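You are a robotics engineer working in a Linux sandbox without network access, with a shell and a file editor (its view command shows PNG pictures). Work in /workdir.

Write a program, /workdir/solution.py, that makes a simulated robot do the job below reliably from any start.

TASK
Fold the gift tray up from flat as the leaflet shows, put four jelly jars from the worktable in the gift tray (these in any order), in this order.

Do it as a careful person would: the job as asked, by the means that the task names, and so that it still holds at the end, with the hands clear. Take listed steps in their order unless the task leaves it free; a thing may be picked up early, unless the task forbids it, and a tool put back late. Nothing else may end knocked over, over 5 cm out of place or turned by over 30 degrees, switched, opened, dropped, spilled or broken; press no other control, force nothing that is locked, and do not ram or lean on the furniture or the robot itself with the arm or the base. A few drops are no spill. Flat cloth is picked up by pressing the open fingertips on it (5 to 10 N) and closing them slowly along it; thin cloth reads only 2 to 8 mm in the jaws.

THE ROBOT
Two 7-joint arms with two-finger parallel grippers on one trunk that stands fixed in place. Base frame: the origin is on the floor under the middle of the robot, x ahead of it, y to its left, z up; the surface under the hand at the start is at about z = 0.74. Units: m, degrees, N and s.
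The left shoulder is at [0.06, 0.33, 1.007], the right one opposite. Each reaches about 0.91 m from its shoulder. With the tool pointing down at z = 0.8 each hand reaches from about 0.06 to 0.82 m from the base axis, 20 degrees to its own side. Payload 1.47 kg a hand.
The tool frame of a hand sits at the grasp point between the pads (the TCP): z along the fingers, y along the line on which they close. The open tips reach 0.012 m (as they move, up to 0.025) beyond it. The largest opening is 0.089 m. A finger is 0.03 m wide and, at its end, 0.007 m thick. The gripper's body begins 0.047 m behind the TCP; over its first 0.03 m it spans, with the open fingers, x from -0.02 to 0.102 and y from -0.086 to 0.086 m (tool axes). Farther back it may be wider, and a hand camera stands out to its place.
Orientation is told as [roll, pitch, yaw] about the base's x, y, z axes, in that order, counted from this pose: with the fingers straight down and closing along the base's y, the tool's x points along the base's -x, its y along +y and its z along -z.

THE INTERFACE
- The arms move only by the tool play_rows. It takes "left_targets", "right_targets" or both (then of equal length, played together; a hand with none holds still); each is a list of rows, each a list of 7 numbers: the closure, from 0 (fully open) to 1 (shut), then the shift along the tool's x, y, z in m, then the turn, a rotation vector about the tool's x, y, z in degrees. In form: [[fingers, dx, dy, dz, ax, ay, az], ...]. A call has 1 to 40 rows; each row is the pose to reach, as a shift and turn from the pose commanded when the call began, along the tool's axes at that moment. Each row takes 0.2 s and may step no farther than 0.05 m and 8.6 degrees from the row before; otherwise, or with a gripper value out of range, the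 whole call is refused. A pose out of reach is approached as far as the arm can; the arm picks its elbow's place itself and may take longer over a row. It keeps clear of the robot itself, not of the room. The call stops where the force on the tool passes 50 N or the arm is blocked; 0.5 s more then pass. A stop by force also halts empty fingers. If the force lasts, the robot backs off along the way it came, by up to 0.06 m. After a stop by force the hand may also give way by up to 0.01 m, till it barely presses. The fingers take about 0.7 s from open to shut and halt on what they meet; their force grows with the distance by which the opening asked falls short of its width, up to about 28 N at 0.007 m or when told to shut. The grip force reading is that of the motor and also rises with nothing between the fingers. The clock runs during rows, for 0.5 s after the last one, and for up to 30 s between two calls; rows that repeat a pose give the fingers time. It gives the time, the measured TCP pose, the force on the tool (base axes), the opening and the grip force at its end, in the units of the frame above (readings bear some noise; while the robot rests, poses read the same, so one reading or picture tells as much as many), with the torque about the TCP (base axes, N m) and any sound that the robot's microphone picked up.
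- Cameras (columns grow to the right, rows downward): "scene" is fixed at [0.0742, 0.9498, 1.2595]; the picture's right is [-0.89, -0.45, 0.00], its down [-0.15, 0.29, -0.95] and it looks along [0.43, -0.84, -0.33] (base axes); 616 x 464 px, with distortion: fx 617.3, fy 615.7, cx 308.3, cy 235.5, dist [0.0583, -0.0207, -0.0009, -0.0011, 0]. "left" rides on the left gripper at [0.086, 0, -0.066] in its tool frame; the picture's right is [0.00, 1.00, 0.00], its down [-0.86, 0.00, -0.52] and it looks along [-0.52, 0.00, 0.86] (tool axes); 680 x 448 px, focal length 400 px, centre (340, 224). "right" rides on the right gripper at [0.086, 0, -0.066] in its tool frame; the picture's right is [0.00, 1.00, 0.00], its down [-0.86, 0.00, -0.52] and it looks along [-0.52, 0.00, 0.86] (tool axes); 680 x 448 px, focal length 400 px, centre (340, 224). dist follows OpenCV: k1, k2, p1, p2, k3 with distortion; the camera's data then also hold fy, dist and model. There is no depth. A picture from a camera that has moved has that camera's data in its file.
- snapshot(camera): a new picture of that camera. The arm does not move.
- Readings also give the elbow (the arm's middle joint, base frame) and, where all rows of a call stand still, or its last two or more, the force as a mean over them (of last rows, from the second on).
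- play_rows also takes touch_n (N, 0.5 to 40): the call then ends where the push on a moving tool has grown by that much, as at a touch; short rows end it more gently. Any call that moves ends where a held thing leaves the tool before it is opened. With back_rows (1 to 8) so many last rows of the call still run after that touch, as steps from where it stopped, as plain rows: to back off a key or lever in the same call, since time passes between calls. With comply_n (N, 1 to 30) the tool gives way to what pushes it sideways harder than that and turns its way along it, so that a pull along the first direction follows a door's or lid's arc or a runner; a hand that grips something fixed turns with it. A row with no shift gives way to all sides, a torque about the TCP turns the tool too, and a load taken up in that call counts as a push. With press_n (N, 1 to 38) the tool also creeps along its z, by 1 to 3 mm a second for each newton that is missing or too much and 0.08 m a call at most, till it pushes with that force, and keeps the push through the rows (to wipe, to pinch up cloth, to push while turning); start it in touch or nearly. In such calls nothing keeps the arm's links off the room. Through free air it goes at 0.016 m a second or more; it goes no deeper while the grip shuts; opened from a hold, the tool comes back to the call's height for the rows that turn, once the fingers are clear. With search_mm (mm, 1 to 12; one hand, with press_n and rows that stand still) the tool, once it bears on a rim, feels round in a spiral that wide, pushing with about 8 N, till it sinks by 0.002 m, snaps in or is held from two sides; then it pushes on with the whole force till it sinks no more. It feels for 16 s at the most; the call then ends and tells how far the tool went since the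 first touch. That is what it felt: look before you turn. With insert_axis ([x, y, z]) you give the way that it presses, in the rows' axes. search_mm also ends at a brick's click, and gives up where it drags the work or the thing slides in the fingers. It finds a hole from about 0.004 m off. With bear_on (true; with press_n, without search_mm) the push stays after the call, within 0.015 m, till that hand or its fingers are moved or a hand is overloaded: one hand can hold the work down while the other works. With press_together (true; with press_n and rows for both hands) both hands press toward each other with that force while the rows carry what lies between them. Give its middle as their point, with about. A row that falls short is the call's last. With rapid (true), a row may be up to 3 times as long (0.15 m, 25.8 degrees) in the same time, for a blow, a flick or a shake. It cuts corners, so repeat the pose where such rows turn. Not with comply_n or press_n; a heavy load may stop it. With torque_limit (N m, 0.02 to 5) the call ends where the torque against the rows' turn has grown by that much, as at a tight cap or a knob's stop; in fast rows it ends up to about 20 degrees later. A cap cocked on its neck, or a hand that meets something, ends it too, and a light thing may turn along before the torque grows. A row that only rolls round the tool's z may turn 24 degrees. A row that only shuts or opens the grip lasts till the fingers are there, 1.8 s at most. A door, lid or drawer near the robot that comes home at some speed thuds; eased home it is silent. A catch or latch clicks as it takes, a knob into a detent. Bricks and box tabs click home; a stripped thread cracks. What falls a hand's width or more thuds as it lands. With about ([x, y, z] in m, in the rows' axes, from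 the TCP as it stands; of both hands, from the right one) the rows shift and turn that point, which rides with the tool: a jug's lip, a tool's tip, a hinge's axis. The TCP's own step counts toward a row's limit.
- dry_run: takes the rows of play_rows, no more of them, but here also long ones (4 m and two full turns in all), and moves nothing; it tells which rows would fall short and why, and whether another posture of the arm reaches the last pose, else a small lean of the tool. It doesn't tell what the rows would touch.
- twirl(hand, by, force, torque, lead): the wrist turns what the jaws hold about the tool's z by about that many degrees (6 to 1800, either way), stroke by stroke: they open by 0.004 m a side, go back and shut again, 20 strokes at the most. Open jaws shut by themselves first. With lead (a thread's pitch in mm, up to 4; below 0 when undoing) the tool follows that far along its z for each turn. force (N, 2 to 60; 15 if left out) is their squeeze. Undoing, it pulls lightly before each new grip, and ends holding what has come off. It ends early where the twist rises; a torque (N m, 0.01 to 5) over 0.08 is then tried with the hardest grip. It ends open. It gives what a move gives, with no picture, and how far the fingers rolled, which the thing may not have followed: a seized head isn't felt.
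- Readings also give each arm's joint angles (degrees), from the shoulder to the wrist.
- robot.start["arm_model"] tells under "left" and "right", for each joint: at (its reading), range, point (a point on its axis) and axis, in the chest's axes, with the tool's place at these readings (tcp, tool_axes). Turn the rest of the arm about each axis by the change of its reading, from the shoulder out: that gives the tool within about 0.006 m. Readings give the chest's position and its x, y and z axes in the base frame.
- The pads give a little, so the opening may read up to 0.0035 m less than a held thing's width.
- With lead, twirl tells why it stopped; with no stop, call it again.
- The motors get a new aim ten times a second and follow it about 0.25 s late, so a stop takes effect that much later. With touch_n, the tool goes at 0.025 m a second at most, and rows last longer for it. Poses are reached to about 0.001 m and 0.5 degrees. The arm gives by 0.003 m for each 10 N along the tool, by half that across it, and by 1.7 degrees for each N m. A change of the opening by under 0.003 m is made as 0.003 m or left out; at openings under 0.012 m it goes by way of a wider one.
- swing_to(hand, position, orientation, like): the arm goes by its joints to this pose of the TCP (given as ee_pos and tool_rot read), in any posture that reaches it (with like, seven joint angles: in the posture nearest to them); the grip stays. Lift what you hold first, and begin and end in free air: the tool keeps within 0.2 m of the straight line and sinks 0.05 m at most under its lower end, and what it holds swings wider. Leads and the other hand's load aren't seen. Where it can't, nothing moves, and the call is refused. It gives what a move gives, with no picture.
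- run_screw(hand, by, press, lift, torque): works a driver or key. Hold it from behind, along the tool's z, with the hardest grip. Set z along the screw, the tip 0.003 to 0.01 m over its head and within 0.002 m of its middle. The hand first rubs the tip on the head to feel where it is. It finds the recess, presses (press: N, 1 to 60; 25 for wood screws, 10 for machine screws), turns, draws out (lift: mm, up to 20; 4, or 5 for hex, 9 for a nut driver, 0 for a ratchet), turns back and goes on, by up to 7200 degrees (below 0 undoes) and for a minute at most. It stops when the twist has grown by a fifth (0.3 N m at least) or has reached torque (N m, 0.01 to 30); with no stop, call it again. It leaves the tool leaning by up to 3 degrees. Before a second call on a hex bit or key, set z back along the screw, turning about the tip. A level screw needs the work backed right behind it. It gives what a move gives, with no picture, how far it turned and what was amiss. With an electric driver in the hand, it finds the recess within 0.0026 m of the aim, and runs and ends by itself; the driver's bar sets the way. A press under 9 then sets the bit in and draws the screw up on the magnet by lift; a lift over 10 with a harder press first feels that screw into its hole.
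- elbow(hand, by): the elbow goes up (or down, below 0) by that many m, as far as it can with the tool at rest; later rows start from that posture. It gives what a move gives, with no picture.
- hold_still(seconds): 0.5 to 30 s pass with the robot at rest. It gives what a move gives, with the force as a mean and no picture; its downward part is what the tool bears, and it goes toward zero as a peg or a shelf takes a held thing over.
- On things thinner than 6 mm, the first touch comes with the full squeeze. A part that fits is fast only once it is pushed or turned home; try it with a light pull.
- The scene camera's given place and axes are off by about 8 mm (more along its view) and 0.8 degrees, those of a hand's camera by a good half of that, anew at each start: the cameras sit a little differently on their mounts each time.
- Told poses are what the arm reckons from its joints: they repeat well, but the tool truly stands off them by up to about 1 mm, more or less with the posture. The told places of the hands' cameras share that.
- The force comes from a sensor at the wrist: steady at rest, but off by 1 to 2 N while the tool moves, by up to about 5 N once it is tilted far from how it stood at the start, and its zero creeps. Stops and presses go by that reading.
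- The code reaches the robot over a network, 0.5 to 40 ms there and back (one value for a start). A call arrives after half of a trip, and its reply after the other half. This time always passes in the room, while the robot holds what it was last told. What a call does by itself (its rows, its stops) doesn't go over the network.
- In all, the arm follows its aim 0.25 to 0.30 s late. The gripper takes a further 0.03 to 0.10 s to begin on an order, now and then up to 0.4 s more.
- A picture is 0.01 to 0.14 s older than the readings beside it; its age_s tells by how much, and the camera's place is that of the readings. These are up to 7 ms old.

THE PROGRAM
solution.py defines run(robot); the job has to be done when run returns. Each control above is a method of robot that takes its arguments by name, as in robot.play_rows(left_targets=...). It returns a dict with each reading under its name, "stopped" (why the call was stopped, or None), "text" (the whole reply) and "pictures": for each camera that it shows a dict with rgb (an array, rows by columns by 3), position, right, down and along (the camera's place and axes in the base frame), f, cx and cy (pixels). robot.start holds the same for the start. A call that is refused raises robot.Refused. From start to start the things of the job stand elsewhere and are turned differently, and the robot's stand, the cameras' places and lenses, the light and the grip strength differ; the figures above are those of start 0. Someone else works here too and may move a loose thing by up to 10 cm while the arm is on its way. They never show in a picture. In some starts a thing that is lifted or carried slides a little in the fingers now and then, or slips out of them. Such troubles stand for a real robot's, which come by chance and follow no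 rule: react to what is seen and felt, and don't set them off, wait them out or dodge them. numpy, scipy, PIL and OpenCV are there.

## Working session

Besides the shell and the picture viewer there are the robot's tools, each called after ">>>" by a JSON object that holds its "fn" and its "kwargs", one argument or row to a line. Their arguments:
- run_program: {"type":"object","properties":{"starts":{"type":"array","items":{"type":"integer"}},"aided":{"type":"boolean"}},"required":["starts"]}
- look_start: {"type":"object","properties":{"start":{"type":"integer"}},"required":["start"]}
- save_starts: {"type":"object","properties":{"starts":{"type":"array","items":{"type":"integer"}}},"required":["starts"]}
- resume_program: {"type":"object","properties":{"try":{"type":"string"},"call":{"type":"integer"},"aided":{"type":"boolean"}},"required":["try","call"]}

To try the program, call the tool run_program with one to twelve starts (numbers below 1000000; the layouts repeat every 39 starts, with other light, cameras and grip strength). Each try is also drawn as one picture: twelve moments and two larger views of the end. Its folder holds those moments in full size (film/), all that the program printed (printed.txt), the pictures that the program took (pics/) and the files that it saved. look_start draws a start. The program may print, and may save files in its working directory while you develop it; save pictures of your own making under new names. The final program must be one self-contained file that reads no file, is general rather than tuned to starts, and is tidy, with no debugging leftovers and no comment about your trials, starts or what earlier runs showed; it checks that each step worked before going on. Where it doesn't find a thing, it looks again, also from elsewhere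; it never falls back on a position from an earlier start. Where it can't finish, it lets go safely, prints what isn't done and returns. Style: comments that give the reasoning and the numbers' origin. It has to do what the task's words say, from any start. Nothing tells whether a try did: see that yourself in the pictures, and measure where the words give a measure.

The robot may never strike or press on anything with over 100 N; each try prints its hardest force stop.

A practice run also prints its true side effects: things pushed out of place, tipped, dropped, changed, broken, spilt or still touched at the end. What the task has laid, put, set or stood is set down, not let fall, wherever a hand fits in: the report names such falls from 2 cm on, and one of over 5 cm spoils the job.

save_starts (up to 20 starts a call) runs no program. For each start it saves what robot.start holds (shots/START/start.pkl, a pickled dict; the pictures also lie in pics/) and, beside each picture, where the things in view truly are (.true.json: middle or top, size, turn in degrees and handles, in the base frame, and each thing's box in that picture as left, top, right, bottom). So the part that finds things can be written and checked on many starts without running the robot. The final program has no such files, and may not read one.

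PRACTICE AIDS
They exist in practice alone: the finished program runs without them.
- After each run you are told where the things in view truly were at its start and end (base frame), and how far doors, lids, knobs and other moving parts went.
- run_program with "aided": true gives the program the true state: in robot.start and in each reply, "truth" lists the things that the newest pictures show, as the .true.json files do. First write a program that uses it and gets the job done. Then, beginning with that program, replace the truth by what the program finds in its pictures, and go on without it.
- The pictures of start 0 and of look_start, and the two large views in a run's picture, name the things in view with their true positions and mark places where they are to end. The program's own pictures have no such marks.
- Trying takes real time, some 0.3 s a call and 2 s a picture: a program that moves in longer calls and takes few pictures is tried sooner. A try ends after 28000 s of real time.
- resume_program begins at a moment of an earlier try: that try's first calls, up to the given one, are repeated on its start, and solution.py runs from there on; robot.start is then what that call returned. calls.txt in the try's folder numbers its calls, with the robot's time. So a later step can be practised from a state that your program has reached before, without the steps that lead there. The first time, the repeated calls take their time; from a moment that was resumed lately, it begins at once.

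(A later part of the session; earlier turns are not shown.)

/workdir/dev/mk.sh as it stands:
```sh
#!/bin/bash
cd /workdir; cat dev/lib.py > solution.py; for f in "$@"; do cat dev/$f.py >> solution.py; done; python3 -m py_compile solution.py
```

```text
Stopped: the tray is not to be made out. Not done: bring the blank to the edge; fold the long walls up; fold the ears in; roll the ends over and lock them; slide the tray back; put the jars in. Jars in the tray: 0 of 4.
END 45 calls; odd: []

start 7: the program ran to its end; ended at 940 s after 382 calls; force stops 0; side effects: none; picture: runs/036_start7/film.png
truly, at the start (base frame, m): gift tray middle [0.587, 0.071, 0.741], turned -92.0 degrees; jelly jar middle [0.783, 0.049, 0.768], turned -90.0 degrees; gift tray inside top [0.591, 0.071, 0.743], turned -92.0 degrees; jelly jar middle [0.784, -0.066, 0.768], turned -98.0 degrees; jelly jar middle [0.798, 0.22, 0.768], turned -86.0 degrees; jelly jar middle [0.795, 0.142, 0.768], turned -95.0 degrees; gift tray right inner wall middle [0.579, -0.123, 0.741], turned to 0.0 degrees (shut 90.0, open 0.0); gift tray right wall top middle [0.58, -0.093, 0.741], turned to 0.0 degrees (shut 90.0, open 0.0); gift tray right outer wall middle [0.581, -0.063, 0.741], turned to 0.0 degrees (shut 90.0, open 0.0); gift tray left front ear middle [0.501, 0.21, 0.741], turned to 0.0 degrees (shut 90.0, open 0.0); gift tray left inner wall middle [0.595, 0.265, 0.741], turned to 0.0 degrees (shut 90.0, open 0.0); gift tray right front ear middle [0.489, -0.059, 0.741], turned to 0.0 degrees (shut 90.0, open 0.0); gift tray left wall top middle [0.593, 0.236, 0.741], turned to 0.0 degrees (shut 90.0, open 0.0); gift tray right back ear middle [0.673, -0.067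, 0.741], turned to 0.0 degrees (shut 90.0, open 0.0); gift tray left outer wall middle [0.592, 0.206, 0.741], turned to 0.0 degrees (shut 90.0, open 0.0); chew tower leaflet middle [0.731, -0.42, 0.873], turned 90.0 degrees
truly, at the end (base frame, m): gift tray middle [0.522, 0.01, 0.741], turned -90.0 degrees; jelly jar middle [0.555, 0.052, 0.771], turned -79.0 degrees; gift tray inside top [0.526, 0.01, 0.743], turned -90.0 degrees; jelly jar middle [0.554, -0.032, 0.771], turned -109.0 degrees; jelly jar middle [0.501, 0.053, 0.771], turned -82.0 degrees; jelly jar middle [0.503, -0.031, 0.771], turned -86.0 degrees; gift tray left wall top middle [0.522, 0.116, 0.795], turned to 89.5 degrees (shut 90.0, open 0.0); gift tray right wall top middle [0.522, -0.095, 0.794], turned to 90.7 degrees (shut 90.0, open 0.0); gift tray left outer wall middle [0.522, 0.119, 0.768], turned to 89.5 degrees (shut 90.0, open 0.0); gift tray right outer wall middle [0.522, -0.098, 0.768], turned to 89.5 degrees (shut 90.0, open 0.0); gift tray left inner wall middle [0.522, 0.112, 0.769], turned to 89.7 degrees (shut 90.0, open 0.0); gift tray right inner wall middle [0.522, -0.091, 0.768], turned to 88.5 degrees (shut 90.0, open 0.0); gift tray left back ear middle [0.559, 0.115, 0.767], turned to 89.6 degrees (shut 90.0, open 0.0); gift tray right back ear middle [0.559, -0.095, 0.767], turned to 89.6 degrees (shut 90.0, open 0.0); chew tower leaflet middle [0.731, -0.42, 0.873], turned 90.0 degrees; gift tray front wall middle [0.455, 0.01, 0.768], turned to 89.4 degrees (shut 90.0, open 0.0)
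truly, parts that move: gift tray right inner wall turns from 90 (shut) to 0 (open) degrees: 0 at the start, 0 to 108 on the way, 88.5 at the end; gift tray right wall top turns from 90 (shut) to 0 (open) degrees: 0 at the start, 0 to 98.7 on the way, 90.7 at the end; gift tray right outer wall turns from 90 (shut) to 0 (open) degrees: 0 at the start, 0 to 90.5 on the way, 89.5 at the end; gift tray left front ear turns from 90 (shut) to 0 (open) degrees: 0 at the start, -61.9 to 151 on the way, 89.6 at the end; gift tray left inner wall turns from 90 (shut) to 0 (open) degrees: 0 at the start, 0 to 108.9 on the way, 89.7 at the end; gift tray right front ear turns from 90 (shut) to 0 (open) degrees: 0 at the start, -61.9 to 149 on the way, 89.6 at the end; gift tray left wall top turns from 90 (shut) to 0 (open) degrees: 0 at the start, 0 to 98.6 on the way, 89.5 at the end; gift tray right back ear turns from 90 (shut) to 0 (open) degrees: 0 at the start, -77.3 to 147.8 on the way, 89.6 at the end
END 382 calls; odd: ['125 approach r [] ', '130 approach r [] ']
```

```bash
cd /workdir; for r in runs/036*; do echo $r $(stat -c %y $r/solution.py | cut -c12-19) $(stat -c %y $r/printed.txt | cut -c12-19) $(tail -1 $r/calls.txt); done
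```

```text
runs/036_start1 04:16:36 04:38:25 150 330.7 s play_rows
runs/036_start12 04:16:35 05:20:05 409 973.8 s swing_to
runs/036_start19 04:17:34 04:19:23 31 31.6 s play_rows
runs/036_start2 04:18:27 04:21:02 38 47.1 s swing_to
runs/036_start21 04:16:36 05:24:49 414 1028.8 s play_rows
runs/036_start3 04:18:25 05:17:02 359 900.3 s swing_to
runs/036_start33 04:18:26 05:21:56 401 983.0 s swing_to
runs/036_start34 04:17:32 05:20:51 406 975.4 s swing_to
runs/036_start36 04:16:36 04:40:29 158 354.1 s swing_to
runs/036_start4 04:18:25 04:42:04 164 361.2 s swing_to
runs/036_start5 04:17:32 04:20:55 45 56.1 s play_rows
runs/036_start7 04:17:32 05:18:09 382 940.5 s play_rows
```

```bash
cd /workdir; ls; ls runs | tail -15; wc -l src/*.py; cat src/mk.sh; cat src/1_geo.py
```

```text
__pycache__
dev
pics
runs
shots
solution.py
src
start0
034_start36
034_start4
035_start18
036_start1
036_start12
036_start19
036_start2
036_start21
036_start3
036_start33
036_start34
036_start36
036_start4
036_start5
036_start7
  168 src/1_geo.py
  320 src/2_see.py
  199 src/3_arms.py
  417 src/4_job.py
  145 src/5_jars.py
   74 src/dbg.py
    4 src/raw.py
    5 src/raw2.py
   10 src/res.py
   20 src/resume.py
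   13 src/t_lid.py
   13 src/t_start.py
   27 src/vt.py
   14 src/x1.py
 1429 total
#!/bin/bash
cd /workdir; cat src/1_geo.py src/2_see.py src/3_arms.py src/4_job.py src/5_jars.py > solution.py; for f in "$@"; do cat src/$f.py >> solution.py; done; python3 -m py_compile solution.py
"""Folds the flat gift tray up and stands the four jelly jars in it.

A flat card can't be pinched off a bare top, so the blank is slid part way over the
table's front edge, where a finger gets under its panels. One hand holds the base down
while the other bends the long walls and the ears well past square (card springs back),
raises each end wall, rolls it over the ears and presses its tabs home. Then the tray is
slid back and the jars are set in. Every step is checked in the hand cameras' pictures.

Units are m, degrees and N. The tray's frame has its origin on the table under the middle
of the base, X across the tray (away from the robot), Y along it (to the left) and Z up.
"""
from collections import namedtuple
from itertools import product

import cv2
import numpy as np
from scipy.ndimage import map_coordinates
from scipy.optimize import least_squares
from scipy.spatial.transform import Rotation

TABLE = 0.74                        # height of the table top, from the robot's description
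SIDE = {'left': 1, 'right': -1}     # sign of y on each hand's side
OTHER = {'left': 'right', 'right': 'left'}
FRONT, BACK = -1, 1                 # sign of X at each long wall
EX, EY, EZ = np.eye(3)


class Unfinished(Exception):
    """A step can't be completed; the message says which."""


# ------------------------------------------------------------------------- geometry

def vec(*values):
    return np.array(values, float)


def cos_sin(degrees):
    return np.cos(np.radians(degrees)), np.sin(np.radians(degrees))


def rotation(rotvec):
    """The matrix of a rotation vector in radians."""
    return cv2.Rodrigues(np.asarray(rotvec, float))[0]


def about(axis, degrees):
    return rotation(np.radians(degrees) * axis)


def upright(yaw):
    """Tool axes with the fingers straight down; at yaw 0 the camera is on the robot's side."""
    return about(EZ, yaw) @ np.diag([-1.0, 1.0, -1.0])


# ---------------------------------------------------------------------- the gripper

OPEN = 0.0888           # largest opening
HALF_FINGER = 0.015     # half a finger's width, along the tool's x

Pose = namedtuple('Pose', 'place axes opening', defaults=(None, None, None))


def shifted(pose, shift):
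    return pose._replace(place=pose.place + shift)


def tip_length(opening):
    """How far the tips reach beyond the TCP: 0.012 open, 0.025 shut, on links of 0.055."""
    return np.sqrt(0.055 ** 2 - (opening / 2 - 0.0085) ** 2) - 0.0298


def hand_boxes(place, axes, opening):
    """Boxes round a hand's fingers, links and body: what it hides in a picture."""
    half, tip = opening / 2, tip_length(opening)
    corners = [((-0.045, -0.06, -0.3), (0.045, 0.06, -0.047))]
    for side in (-1, 1):
        inner = side * (half - 0.002)
        corners.append(((-0.017, inner, -0.02), (0.017, side * (half + 0.014), tip + 0.002)))
        corners.append(((-0.018, inner, -0.06), (0.018, side * (half + 0.04), tip - 0.04)))
    return [(axes, place, np.minimum(a, b), np.maximum(a, b)) for a, b in corners]


# ------------------------------------------------------------------------- the blank
# Sizes of the flat blank, measured in the hand cameras' pictures to about 0.5 mm.

CARD = 0.003                        # thickness
WALL_HINGE, WALL_EDGE = 0.0664, 0.1197                  # |X| of a long wall
EAR_HINGE = 0.105                                       # |Y| where an ear begins
END_HINGE, TOP_HINGE, INNER_HINGE, END_EDGE = 0.108, 0.1614, 0.168, 0.2185   # |Y| of an end
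END_HALF_WIDTH = 0.0607                                 # |X| of the inner wall's free edge
SLOT_X, SLOT_Y = (0.0215, 0.0477), (0.0994, 0.1038)     # the four slots for the tabs
END_PANELS = ('outer', 'top', 'inner')


class Panel:
    """A flat piece of the blank, hinged on its parent and reaching out along `outward`."""

    def __init__(self, parent, hinge, outward, outline, creases, slots=()):
        self.parent, self.hinge = parent, vec(*hinge, CARD / 2)
        self.axis = vec(outward[1], -outward[0], 0)
        start = np.array(outline, float)
        end = np.roll(start, -1, 0)
        self.outline = np.c_[start, np.full(len(start), CARD / 2)]
        # The panel as a solid: the planes round it. Faces and creases are red, cuts are not.
        normals = (end - start)[:, ::-1] * (1, -1) / np.linalg.norm(end - start, axis=1)[:, None]
        normals *= np.sign(np.sum(normals * (start - start.mean(0)), 1))[:, None]
        self.normals = np.r_[[EZ, -EZ], np.c_[normals, np.zeros(len(start))]]
        self.offsets = np.r_[CARD, 0, np.sum(normals * start, 1)]
        self.red = np.array([1, 1] + [k in creases for k in range(len(start))])
        # Points every 4 mm along its edges, each with the edge's direction.
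        edges = [(a, b, z) for a, b in zip(start, end) for z in (0, CARD)]
        edges += [(a, b, CARD) for slot in slots for a, b in zip(slot, np.roll(slot, -1, 0))]
        samples = []
        for a, b, z in edges:
            length = np.linalg.norm(b - a)
            for t in np.linspace(0, 1, 2 + max(1, int(length / 0.004)))[1:-1]:
                samples.append([*(a + (b - a) * t), z, *(b - a) / length, 0])
        self.samples = np.array(samples)


def blank_panels():
    """The blank's panels by name, parents first. A name holds the signs of its X and Y."""
    square = np.array([(1, -1), (1, 1), (-1, 1), (-1, -1)])
    slot = np.array([(SLOT_X[i], SLOT_Y[j]) for i, j in ((0, 0), (1, 0), (1, 1), (0, 1))])
    panels = {'base': Panel(None, (0, 0), (0, 0), square * (WALL_HINGE, END_HINGE),
                            (0, 1, 2, 3), [slot * signs for signs in square])}
    wall = np.array([(WALL_HINGE, 0.106), (WALL_HINGE, -0.106),
                     (WALL_EDGE, -0.106), (WALL_EDGE, 0.106)])
    ear = np.array([(0.068, EAR_HINGE), (0.1176, EAR_HINGE), (0.1144, 0.1436),
                    (0.1016, 0.1669), (0.072, 0.1669), (0.068, 0.1614)])
    for sx in (FRONT, BACK):
        panels['wall', sx] = Panel('base', (sx * WALL_HINGE, 0), (sx, 0), wall * (sx, 1), (0, 1, 3))
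        for sy in (-1, 1):
            panels['ear', sx, sy] = Panel(('wall', sx), (0, sy * EAR_HINGE), (0, sy),
                                          ear * (sx, sy), (0,))
    for sy in (-1, 1):
        parent = 'base'
        for name, near, far, wide, narrow, creases in (
                ('outer', END_HINGE, TOP_HINGE, 0.0678, 0.0678, (0, 2)),
                ('top', TOP_HINGE, INNER_HINGE, 0.0637, 0.0637, (0, 2)),
                ('inner', INNER_HINGE, END_EDGE, 0.0636, END_HALF_WIDTH, (0,))):
            outline = np.array([(-wide, near), (wide, near), (narrow, far), (-narrow, far)])
            panels[name, sy] = Panel(parent, (0, sy * near), (0, sy), outline * (1, sy), creases)
            parent = (name, sy)
    return panels


PANELS = blank_panels()
HINGES = [name for name in PANELS if name != 'base']
# The angles in the finished tray: the tabs draw each inner wall, and with it the top, down a little.
FOLDED = {name: {'top': 93.5, 'inner': 86}.get(name[0], 89.5) for name in HINGES}


def panel_frames(state):
    """Each panel's axes and origin in the room, for a state of the tray.

    A state holds the tray's 'x', 'y' and 'turn', and the hinges' angles (0 flat, 90 folded).
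    A panel whose angle is missing is left out, with all that hangs on it.
    """
    frames = {'base': (about(EZ, state['turn']), vec(state['x'], state['y'], TABLE))}
    for name, panel in PANELS.items():
        if name in state and panel.parent in frames:
            axes, origin = frames[panel.parent]
            fold = about(panel.axis, state[name])
            frames[name] = axes @ fold, origin + axes @ (panel.hinge - fold @ panel.hinge)
    return frames
```

```bash
cd /workdir; cat src/2_see.py
```

```text
# --------------------------------------------------------------------------- seeing

class View:
    """A picture with its camera. `boxes` stand for the hands at the time it was taken."""

    def __init__(self, camera, picture, boxes, mount):
        self.camera, self.boxes = camera, boxes
        self.logs = np.log(cv2.GaussianBlur(picture['rgb'].astype('f4'), (0, 0), 0.6) + 6)
        # log(R B / G^2) hardly changes with shade or colour cast: about 0 or less on wood,
        # floor and robot, 0.6 or more on the red card.
        self.red = np.clip((self.logs @ np.float32([1, -2, 1]) - 0.05) / 0.55, 0, 1)
        self.focal = vec(picture['f'], picture.get('fy', picture['f']))
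        self.centre = vec(picture['cx'], picture['cy']) - 0.5       # counted from pixel middles
        self.bulge = picture.get('dist', (0, 0))[:2]
        self.told = (np.c_[picture['right'], picture['down'], picture['along']],
                     np.array(picture['position']))
        self.set_mount(mount)

    def set_mount(self, mount):
        """Corrects the told camera by a shift and a rotation vector in its own axes."""
        axes, place = self.told
        self.axes, self.place = axes @ rotation(mount[3:]), place + axes @ mount[:3]

    def project(self, points):
        """The pixels and depths of points in the room."""
        local = (points - self.place) @ self.axes
        depth = np.maximum(local[..., 2:], 1e-3)
        slope = local[..., :2] / depth
        r2 = np.minimum(np.sum(slope ** 2, -1, keepdims=True), 1)
        slope = slope * (1 + self.bulge[0] * r2 + self.bulge[1] * r2 ** 2)
        return slope * self.focal + self.centre, depth[..., 0]

    def rays(self, pixels):
        return np.c_[(pixels - self.centre) / self.focal, np.ones(len(pixels))] @ self.axes.T

    def inside(self, pixels, margin=3):
        far = vec(*self.red.shape[::-1]) - 1 - margin
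        return np.all((pixels > margin) & (pixels < far), -1)

    def hand_depth(self, rays):
        """The depth at which each ray meets a hand, else infinity."""
        planes = np.r_[np.eye(3), -np.eye(3)]
        return np.min([enter(axes.T @ (self.place - origin), rays @ axes, planes, np.r_[high, -low])[0]
                       for axes, origin, low, high in self.boxes], 0)

    def from_above(self, xs, ys, z):
        """The log colours on the level plane at z, indexed [x, y], and where it is in sight."""
        points = np.stack(np.broadcast_arrays(xs[:, None], ys[None, :], z), -1)
        pixels = self.project(points)[0].astype('f4')
        free = cv2.remap(self.free_of_hands().astype('u1'), pixels / COARSE, None, cv2.INTER_NEAREST)
        return cv2.remap(self.logs, pixels, None, cv2.INTER_LINEAR), self.inside(pixels) & (free > 0)

    def free_of_hands(self):
        """Which of every COARSE-th pixel no hand hides."""
        rows, columns = np.mgrid[:self.red.shape[0]:COARSE, :self.red.shape[1]:COARSE]
        rays = self.rays(np.c_[columns.ravel(), rows.ravel()])
        return np.isinf(self.hand_depth(rays)).reshape(rows.shape)


COARSE = 4      # pixels per cell where only outlines matter


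def enter(origin, rays, normals, offsets):
    """Where rays enter a convex solid (infinity if they miss), and through which plane."""
    closing = rays @ normals.T
    closing[np.abs(closing) < 1e-12] = 1e-12
    depth = (offsets - normals @ origin) / closing
    entries = np.where(closing < 0, depth, -np.inf)
    entry, leave = entries.max(1), np.where(closing > 0, depth, np.inf).min(1)
    return np.where((entry > 0) & (entry < leave), entry, np.inf), entries.argmax(1)


def render(view, frames, pixels):
    """What the model shows at these pixels (1 red, 0 not red, -1 unknown), and its depth."""
    rays = view.rays(pixels)
    nearest = view.hand_depth(rays)
    shown = np.where(np.isinf(nearest), 0, -1)
    for name, (axes, origin) in frames.items():
        panel = PANELS[name]
        eye, local = axes.T @ (view.place - origin), rays @ axes
        depth, plane = enter(eye, local, panel.normals, panel.offsets)
        hit = depth < nearest
        red = panel.red[plane[hit]]
        if name == 'base':
            x, y, _ = (eye + local[hit] * depth[hit, None]).T
            for sy in (-1, 1):
                # The table shows through the slots, till the end stands upright and its tabs fill them.
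                if ('outer', sy) not in frames or frames['outer', sy][0][2, 2] > 0.2:
                    red = red * ~((np.digitize(np.abs(x), SLOT_X) == 1) & (np.digitize(sy * y, SLOT_Y) == 1))
        grazing = np.abs(np.sum(local[hit] * panel.normals[plane[hit]], 1)) < 0.05      # mirrors the room
        nearest[hit], shown[hit] = depth[hit], np.where(grazing, -1, red)
    return shown, nearest


def edge_samples(frames):
    """The points along all the panels' edges, and the edges' directions, in the room."""
    parts = [(PANELS[name].samples, axes, origin) for name, (axes, origin) in frames.items()]
    return (np.concatenate([s[:, :3] @ axes.T + origin for s, axes, origin in parts]),
            np.concatenate([s[:, 3:] @ axes.T for s, axes, _ in parts]))


Matches = namedtuple('Matches', 'index pixels normals strength')


def match_edges(view, frames, reach):
    """Pairs the model's visible borders of red with steps in the picture within `reach` pixels."""
    points, along = edge_samples(frames)
    pixels, depth = view.project(points)
    run = view.project(points + 0.001 * along)[0] - pixels
    length = np.linalg.norm(run, axis=1)
    end_on = length < 0.3 * view.focal[0] * 0.001 / depth
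    index = np.flatnonzero(view.inside(pixels) & (depth > 0.03) & ~end_on)
    pixels, normals = pixels[index], run[index, ::-1] * (1, -1) / length[index, None]
    # An edge counts if nothing hides it, and if each side of it is at least 2.5 pixels wide.
    sides = [pixels + offset * normals for offset in (0, 1.2, -1.2, 2.5, -2.5)]
    shown, nearest = render(view, frames, np.concatenate(sides))
    _, one, two, beyond_one, beyond_two = np.split(shown, 5)
    border = ((one + two == 1) & (one == beyond_one) & (two == beyond_two)
              & (nearest[:len(index)] > depth[index] - 0.002))
    index, pixels, normals = index[border], pixels[border], (normals * (one - two)[:, None])[border]

    # Redness across each border, every half pixel; the step is taken over 2 pixels a side.
    across = np.arange(-reach - 2, reach + 2.1, 0.5)
    probes = pixels[:, None] + across[:, None] * normals[:, None]
    red = map_coordinates(view.red, [probes[..., 1], probes[..., 0]], order=1, mode='nearest')
    across = across[4:-4]
    step = sum(red[:, 4 + k:][:, :len(across)] - red[:, 4 - k:][:, :len(across)]
               for k in (1, 2, 3, 4)) / 4
    peak = (step[:, 1:-1] >= step[:, :-2]) & (step[:, 1:-1] > step[:, 2:])
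    worth = peak * np.clip(step[:, 1:-1], 0, 0.6) * (1 - 0.4 * np.abs(across[1:-1]) / reach)
    rows, best = np.arange(len(index)), 1 + worth.argmax(1)
    before, top, after = (step[rows, best + k] for k in (-1, 0, 1))
    fine = np.clip((before - after) / np.minimum(before - 2 * top + after, -1e-6), -1, 1) / 4
    return Matches(index, pixels + (across[best] + fine)[:, None] * normals, normals,
                   top * peak[rows, best - 1])


CLEAR_STEP = 0.3    # half of what a border of the red card gives


def agreement(view, state, reach=2.5):
    """The share of the model's visible borders that the picture confirms, and their number."""
    found = match_edges(view, panel_frames(state), reach).strength > CLEAR_STEP
    return found.sum() / max(len(found), 1), found.sum()


def fit_edges(views, state, free, mounts=None, reaches=(12, 6, 3)):
    """Fits the state to the pictures' edges. `free` gives each unknown with its uncertainty.

    With `mounts` (camera: correction) the cameras' mounts are fitted as well, in place.
    """
    state, cameras = dict(state), list(mounts or ())
    start = np.r_[[state[key] for key in free], [m for camera in cameras for m in mounts[camera]]]
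    # A hand camera sits off its told place by about 5 mm and half a degree.
    spread = np.r_[list(free.values()), ([0.005] * 3 + [0.009] * 3) * len(cameras)]

    def apply(change):
        values = start + change * spread
        state.update(zip(free, values))
        for camera, mount in zip(cameras, values[len(free):].reshape(-1, 6)):
            mounts[camera] = mount
            for view in views:
                if view.camera == camera:
                    view.set_mount(mount)
        return panel_frames(state)

    def misses(change, matches, soft):
        points = edge_samples(apply(change))[0]
        miss = np.concatenate([
            np.sum((view.project(points[m.index])[0] - m.pixels) * m.normals, 1)[m.strength > CLEAR_STEP]
            for view, m in zip(views, matches)])
        return np.r_[np.sign(miss) * soft * np.sqrt(np.log1p((miss / soft) ** 2)), change]

    change = np.zeros(len(start))
    for reach in reaches:
        frames = apply(change)
        matches = [match_edges(view, frames, reach) for view in views]
        change = least_squares(misses, change, args=(matches, max(0.6, reach / 5)), method='lm',
                               x_scale=1.0, max_nfev=15 * (len(start) + 1)).x
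    apply(change)
    return state


POSE_SPREAD = {'x': 0.02, 'y': 0.02, 'turn': 5}      # how far off a foreseen place may be


def measure_tray(view, state, scans=()):
    """Fits the tray to a picture, starting from the state that is foreseen.

    Each of `scans` gives angles to try for hinges that are searched together. The tray's place
    is then taken from the other panels; the foreseen angles stand if they fit better.
    """
    def score(candidate):
        return np.sum(np.clip(match_edges(view, panel_frames(candidate), 3).strength, 0, 0.6) - 0.2)

    def fit(scans):
        found = {key: value for key, value in state.items() if not any(key in scan for scan in scans)}
        found = fit_edges([view], found, POSE_SPREAD, reaches=(16, 8, 4))
        for scan in scans:
            found = max(({**found, **dict(zip(scan, angles))} for angles in product(*scan.values())), key=score)
        bent = {hinge: 3 for hinge in HINGES if found[hinge]}
        return fit_edges([view], found, {**POSE_SPREAD, **bent}, reaches=(5, 3))

    return max(fit(()), fit(scans), key=score) if scans else fit(())


def search_tray(views, state):
    """Finds the tray anywhere on the table, by laying the model's outline over the red."""
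    evidence = [(2 * view.red[::COARSE, ::COARSE] - 1) * view.free_of_hands() for view in views]
    frames = panel_frames({**state, 'x': 0, 'y': 0, 'turn': 0})
    outlines = [PANELS[name].outline @ axes.T + origin for name, (axes, origin) in frames.items()]
    corners, cuts = np.concatenate(outlines), np.cumsum([len(o) for o in outlines])[:-1]

    def cover(pose):
        total, points = 0, corners @ about(EZ, pose[2]).T + (pose[0], pose[1], 0)
        for view, votes in zip(views, evidence):
            pixels, depth = view.project(points)
            if depth.min() > 0.02:
                mask = np.zeros(votes.shape, 'u1')
                for outline in np.split(np.round(pixels * 16 / COARSE).astype('i4'), cuts):
                    cv2.fillConvexPoly(mask, outline, 1, shift=4)
                total += votes[mask > 0].sum()
        return total

    # The grid spans what the hands can reach; its steps are a third of the tray's width.
    grid = [vec(x, y, turn) for x in np.arange(0.3, 0.8, 0.04) for y in np.arange(-0.32, 0.36, 0.04)
            for turn in range(-80, 90, 20)]
    pose, steps = max(grid, key=cover), np.diag([0.02, 0.02, 8])
    while steps[0, 0] > 0.001:
        better = max([pose, *(pose + steps), *(pose - steps)], key=cover)
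        if better is pose:
            steps = steps / 2
        pose = better
    return {**state, 'x': pose[0], 'y': pose[1], 'turn': pose[2]}


def table_edge_points(view):
    """Points (x, y) at which dark floor gives way to bright wood, one for each 4 mm of y.

    The camera must be over the table, so that the table's front face is out of sight.
    """
    xs, ys = np.arange(0.15, view.place[0], 0.001), np.arange(-0.55, 0.45, 0.004)
    logs, seen = view.from_above(xs, ys, TABLE)
    usable = seen & (logs @ (1, -2, 1) < 0.35)
    points, band = [], 15       # a band of 15 mm on each side rules out thin bright lines
    for y, column, free in zip(ys, logs.transpose(1, 0, 2), usable.T):
        sums = np.cumsum(np.c_[column, free], 0)
        means = (sums[band:] - sums[:-band]) / band
        floor, wood = means[:-band], means[band:]
        # The wood is yellow (R over 1.3 B) and over twice as bright as the floor.
        rise = (wood[:, 1] - floor[:, 1]) * (wood[:, 3] + floor[:, 3] == 2) * (wood[:, 0] - wood[:, 2] > 0.25)
        if len(rise) and rise.max() > 0.6:
            near = band + rise.argmax() + np.arange(-4, 5)
            slope = np.clip(np.diff(np.exp(column[near, 1])), 0, None) ** 2 + 1e-9
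            points.append(((xs[near[1:]] - 0.0005) @ slope / slope.sum(), y))
    return np.reshape(points, (-1, 2))


def find_table_edge(views):
    """The table's front edge as (x at y = 0, turn), or None if less than 12 cm of it show."""
    x, y = np.concatenate([table_edge_points(view) for view in views]).T
    lines = [np.polyfit(y[[i, j]], x[[i, j]], 1) for i in range(0, len(y), 6)
             for j in range(0, len(y), 6) if y[j] - y[i] > 0.08]
    votes = [np.abs(np.polyval(line, y) - x) < 0.003 for line in lines if abs(line[0]) < 0.3]
    on_line = max(votes, key=np.sum, default=[])
    if np.sum(on_line) < 30:
        return None
    slope, x0 = np.polyfit(y[on_line], x[on_line], 1)
    return x0, -np.degrees(np.arctan(slope))


JAR_RADIUS, JAR_HEIGHT, LID_RADIUS = 0.0215, 0.056, 0.0194      # measured in pictures


def find_lids(views, height):
    """The (x, y) of the upright jars, clearest first: plain discs of a lid's size at `height`.

    Laid on that level, the pictures agree on a lid but not on things above or below it.
    """
    cell = 0.001
    xs, ys = np.arange(0.25, 1.05, cell), np.arange(-0.45, 0.5, cell)
    angles = range(0, 360, 15)
    disc = cv2.getStructuringElement(cv2.MORPH_ELLIPSE, (27, 27)).astype('f4')
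    disc /= disc.sum()

    def ring(layers, radius, angle):
        dx, dy = np.round(vec(*cos_sin(angle)) * radius / cell).astype(int)
        return [np.roll(layer, (-dx, -dy), (0, 1)) for layer in layers]

    total = in_sight = 0
    for view in views:
        logs, seen = view.from_above(xs, ys, height)
        light, hue = logs[..., 1], logs[..., 1] - logs[..., 0]
        # A lid mirrors the room, so it may be lighter or darker than the wood; but its rim is a
        # step all round, and along part of it the much redder jelly shows.
        rim = jelly = 0
        for angle in angles:
            light_in, hue_in, seen_in = ring((light, hue, seen), LID_RADIUS - 0.003, angle)
            light_out, hue_out, seen_out = ring((light, hue, seen), LID_RADIUS + 0.002, angle)
            both = (seen_in & seen_out).astype('f4')
            step = np.abs(hue_in - hue_out) / 0.06 + np.abs(light_in - light_out) / 0.25
            rim += both * np.clip(step - 0.4, 0, 1)
            jelly += both * np.clip((hue_in - hue_out) / 0.1 - 2, 0, 1)
            in_sight += both
        # Its face is smooth, unlike print, and its hue lies between gold (-0.26) and white (0).
        smooth = cv2.filter2D(np.abs(light - cv2.GaussianBlur(light, (0, 0), 2)), -1, disc) < 0.02
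        gold = np.abs(cv2.filter2D(hue, -1, disc) + 0.12) < 0.18
        total += rim * (smooth & gold) * np.minimum(0.6 + 0.1 * jelly, 1)
    # Of several pictures, two have to show it. Lids then score over 0.7, other things under 0.5.
    score = cv2.blur(total / np.maximum(in_sight, 20 * min(len(views), 2)), (3, 3))

    lids = []
    while score.max() > 0.6:
        i, j = np.unravel_index(score.argmax(), score.shape)
        near = np.hypot(xs[:, None] - xs[i], ys[None, :] - ys[j])
        weight = np.clip(score - 0.9 * score[i, j], 0, None) * (near < 0.005)
        lids.append(vec(xs @ weight.sum(1), ys @ weight.sum(0)) / weight.sum())
        score[near < 0.03] = 0
    return lids
```

```bash
cd /workdir; cat src/3_arms.py
```

```text
# --------------------------------------------------------------------------- moving

STILL = (Pose(),) * 3       # rows that leave a hand where it is
OUTER, INNER = 1, -1        # of two fingers astride an end wall
SHOULDER = (0.06, 0.33)     # x and |y|, from the robot's description


class Arms:
    """Moves the hands through poses in the room's frame. A pose's empty fields stay as they are."""

    def __init__(self, robot):
        self.robot, self.readings = robot, robot.start
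        self.aim = {hand: Pose(*self.pose(hand), min(self.opening(hand), OPEN)) for hand in SIDE}

    def pose(self, hand):
        turn = Rotation.from_euler('xyz', self.readings[hand + '_tool_rot'], degrees=True)
        return np.array(self.readings[hand + '_ee_pos']), turn.as_matrix() @ upright(0)

    def opening(self, hand):
        return self.readings[hand + '_opening']

    def force(self, hand):
        return np.array(self.readings[hand + '_ft_force'])

    def boxes(self):
        return [box for hand in SIDE for box in hand_boxes(*self.pose(hand), self.opening(hand))]

    def wait(self, seconds):
        self.readings = self.robot.hold_still(seconds=seconds)

    def move(self, hand, *way, step=0.04, turn=8, **options):
        """Goes through the poses in straight rows. Tells whether it got to the end."""
        poses, last = [], self.aim[hand]
        for goal in way:
            goal = Pose(*(old if new is None else new for new, old in zip(goal, last)))
            shift = goal.place - last.place
            twist = Rotation.from_matrix(last.axes.T @ goal.axes).as_rotvec()
            count = 1 + int(max(np.linalg.norm(shift) / step, np.degrees(np.linalg.norm(twist)) / turn))
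            poses += [Pose(last.place + shift * t, last.axes @ rotation(twist * t), goal.opening)
                      for t in np.linspace(0, 1, count + 1)[1:]]
            last = goal
        for first in range(0, len(poses), 40):
            batch, (place, axes, _) = poses[first:first + 40], self.aim[hand]
            rows = [[max(0, 1 - pose.opening / OPEN), *axes.T @ (pose.place - place),
                     *Rotation.from_matrix(axes.T @ pose.axes).as_rotvec(degrees=True)]
                    for pose in batch]
            self.readings = self.robot.play_rows(**{hand + '_targets': np.array(rows).tolist()}, **options)
            self.aim[hand] = batch[-1]
            # The reply has a line that begins "left hand ..." when a row fell short.
            short = self.readings['stopped'] or any(key.startswith(hand + ' hand') for key in self.readings)
            if short or 'press_n' in options:
                self.take_stock(hand)
            if short:
                return False
        return True

    def take_stock(self, hand):
        """Counts further rows from where the hand is read to be."""
        self.aim[hand] = Pose(*self.pose(hand), self.aim[hand].opening)

    def travel(self, hand, *way, **options):
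        """A move through free air. Rows are relative, so it ends by clearing what errors add up."""
        arrived = self.move(hand, *way, Pose(), **options)
        self.take_stock(hand)
        return arrived

    def straighten(self, hand):
        """Undoes the twist that the upper arm gathers over many moves. The hand stays in place."""
        joints = self.readings[hand + '_joint angles']
        if abs(joints[2]) > 12:
            like = [joints[0] + joints[2], joints[1], 0, joints[3], 0, *joints[5:]]
            try:
                self.readings = self.robot.swing_to(hand=hand, position=self.readings[hand + '_ee_pos'],
                                                    orientation=self.readings[hand + '_tool_rot'], like=like)
            except self.robot.Refused:
                return      # a twisted arm still works, only with less room to spare
            self.take_stock(hand)

    def rise(self, hand, height):
        """Lifts the fingertips straight up to this height over the table, if they are lower."""
        aim = self.aim[hand]
        climb = TABLE + height + tip_length(aim.opening) - aim.place[2]
        if climb > 0.002:
            self.travel(hand, shifted(aim, climb * EZ))

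    def ease_off(self, hand):
        """Ends a press. 35 N bend the arm by about 12 mm, so this leaves the tips 2 cm clear."""
        self.travel(hand, shifted(self.aim[hand], 0.035 * EZ), step=0.012)


def sweep(path, start, end, step=6):
    """The poses along path(angle), from just after `start` to `end`."""
    return [path(angle) for angle in np.linspace(start, end, 2 + int(abs(end - start) / step))[1:]]


class Tray:
    """What is known of the tray, and poses of a hand in the tray's frame."""

    def __init__(self):
        self.state = dict.fromkeys(['x', 'y', 'turn', *HINGES], 0.0)

    @property
    def axes(self):
        return about(EZ, self.state['turn'])

    @property
    def origin(self):
        return vec(self.state['x'], self.state['y'], TABLE)

    def to_room(self, point):
        return self.origin + self.axes @ point

    def from_room(self, point):
        return self.axes.T @ (point - self.origin)

    def tip(self, point, axes, opening=0.0, offset=(0, 0, 0)):
        """The pose that puts the fingertips' middle, plus `offset` in tool axes, at the point."""
        axes = self.axes @ axes
        return Pose(self.to_room(point) - axes @ (tip_length(opening) * EZ + offset), axes, opening)

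    def under_flap(self, hinge, outward, length, angle, lean, facing):
        """The shut fingers' narrow side against the underside of a flap raised by `angle`.

        The flap's edge rides 14 mm up the finger while the finger is the steeper of the
        two; after that the finger's corner bears on the flap, 14 mm from the edge.
        """
        cos, sin = cos_sin(angle)
        along, under = cos * outward + sin * EZ, sin * outward - cos * EZ
        axes = about(np.cross(EZ, outward), lean) @ facing
        point = hinge + CARD / 2 * (EZ + under) + length * along
        point += 0.014 * (axes[:, 2] if angle < 90 - lean else -along)
        return self.tip(point, axes, offset=-HALF_FINGER * np.sign(facing[:, 0] @ outward) * EX)

    def behind_ear(self, sx, sy, angle):
        """The shut fingers, upright, against the outer face of an ear turned in by `angle`."""
        cos, sin = cos_sin(self.state['wall', sx])
        wall_up, inward = vec(sx * cos, 0, sin), vec(-sx * sin, 0, cos)
        cos, sin = cos_sin(angle)
        along, behind = cos * sy * EY + sin * inward, sin * sy * EY - cos * inward
        # The fingers' section is the pads (30 x 13 mm) crossed with their backs (16 x 25 mm).
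        thickness = max(np.abs(behind[:2]) @ half for half in ((0.015, 0.0065), (0.008, 0.0125)))
        point = (vec(sx * WALL_HINGE, sy * EAR_HINGE, CARD / 2) + 0.035 * wall_up
                 + 0.047 * along + (thickness + CARD / 2) * behind)
        return self.tip(vec(*point[:2], 0.02), upright(0))

    def pad(self, which, sy, x, out, z, lean, opening, up_the_pad=0.0):
        """The tip of the OUTER or INNER finger's pad at `out` along the tray's end sy.

        The jaws close along the tray and the hand leans outward by `lean`.
        """
        axes = about(np.cross(EZ, sy * EY), lean) @ upright(0)
        return self.tip(vec(x, sy * out, z), axes, opening, (0, which * sy * opening / 2, -up_the_pad))

    def under_end(self, sy, x_start, angle):
        """The outer pad under an end's strip: it raises the strip, then past 92 bends its top.

        The open pad, leaning by 45 degrees, is a ramp under the strip's overhanging corner.
        Once it is clear of the table the hand moves to the middle and stands up a little.
        """
        lean = np.interp(angle, (0, 90), (45, 25))
        x = np.interp(angle, (20, 45), (x_start, 0))
        opening = np.interp(angle, (30, 80), (OPEN, 0.05))
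        cos, sin = cos_sin(angle)
        if angle <= 92:
            # As in under_flap, the edge rides 12 mm up the pad till the strip is the steeper.
            up_the_pad = np.interp(angle + lean, (87, 93), (0.012, 0))
            out, z, length = END_HINGE, CARD / 2, 0.097 + up_the_pad
        else:
            # The outer wall stands against the ears, and its top edge is the hinge now.
            up_the_pad, out, z, length = 0, END_HINGE - 0.001, CARD / 2 + TOP_HINGE - END_HINGE, 0.044
        return self.pad(OUTER, sy, x, out + length * cos + CARD / 2 * sin,
                        z + length * sin - CARD / 2 * cos, lean, opening, up_the_pad)


def leaning(heading, lean):
    """Tool axes with the fingers pointing `lean` ahead of straight down, and the camera on top."""
    return about(EZ, heading) @ about(EY, -lean) @ upright(180)


def plan_grasp(jar, others):
    """The hand, heading and lean with which to take a jar that stands among the others."""
    hand = 'left' if jar[1] > -0.01 else 'right'
    reach = jar - (SHOULDER[0], SHOULDER[1] * SIDE[hand])
    direct = np.degrees(np.arctan2(reach[1], reach[0]))
    # At 28 degrees the camera looks straight down. Beyond 0.8 m the wrist has to stay farther back.
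    lean = np.clip(28 + 400 * (np.linalg.norm(reach) - 0.8), 28, 52)

    def room(heading):
        """The gap to the nearest other jar: below the lids the fingers take 66 x 88 mm."""
        gaps = [0.012]      # more than that is of no use
        for other in others:
            ahead, aside, _ = about(EZ, -heading) @ vec(*(other - jar), 0)
            gaps.append(np.hypot(max(abs(ahead + 0.008) - 0.033, 0), max(abs(aside) - 0.044, 0)) - JAR_RADIUS)
        return min(gaps)

    heading = max(direct + np.arange(-30, 31, 5), key=lambda h: room(h) - 1e-4 * abs(h - direct / 2))
    return hand, heading, lean
```

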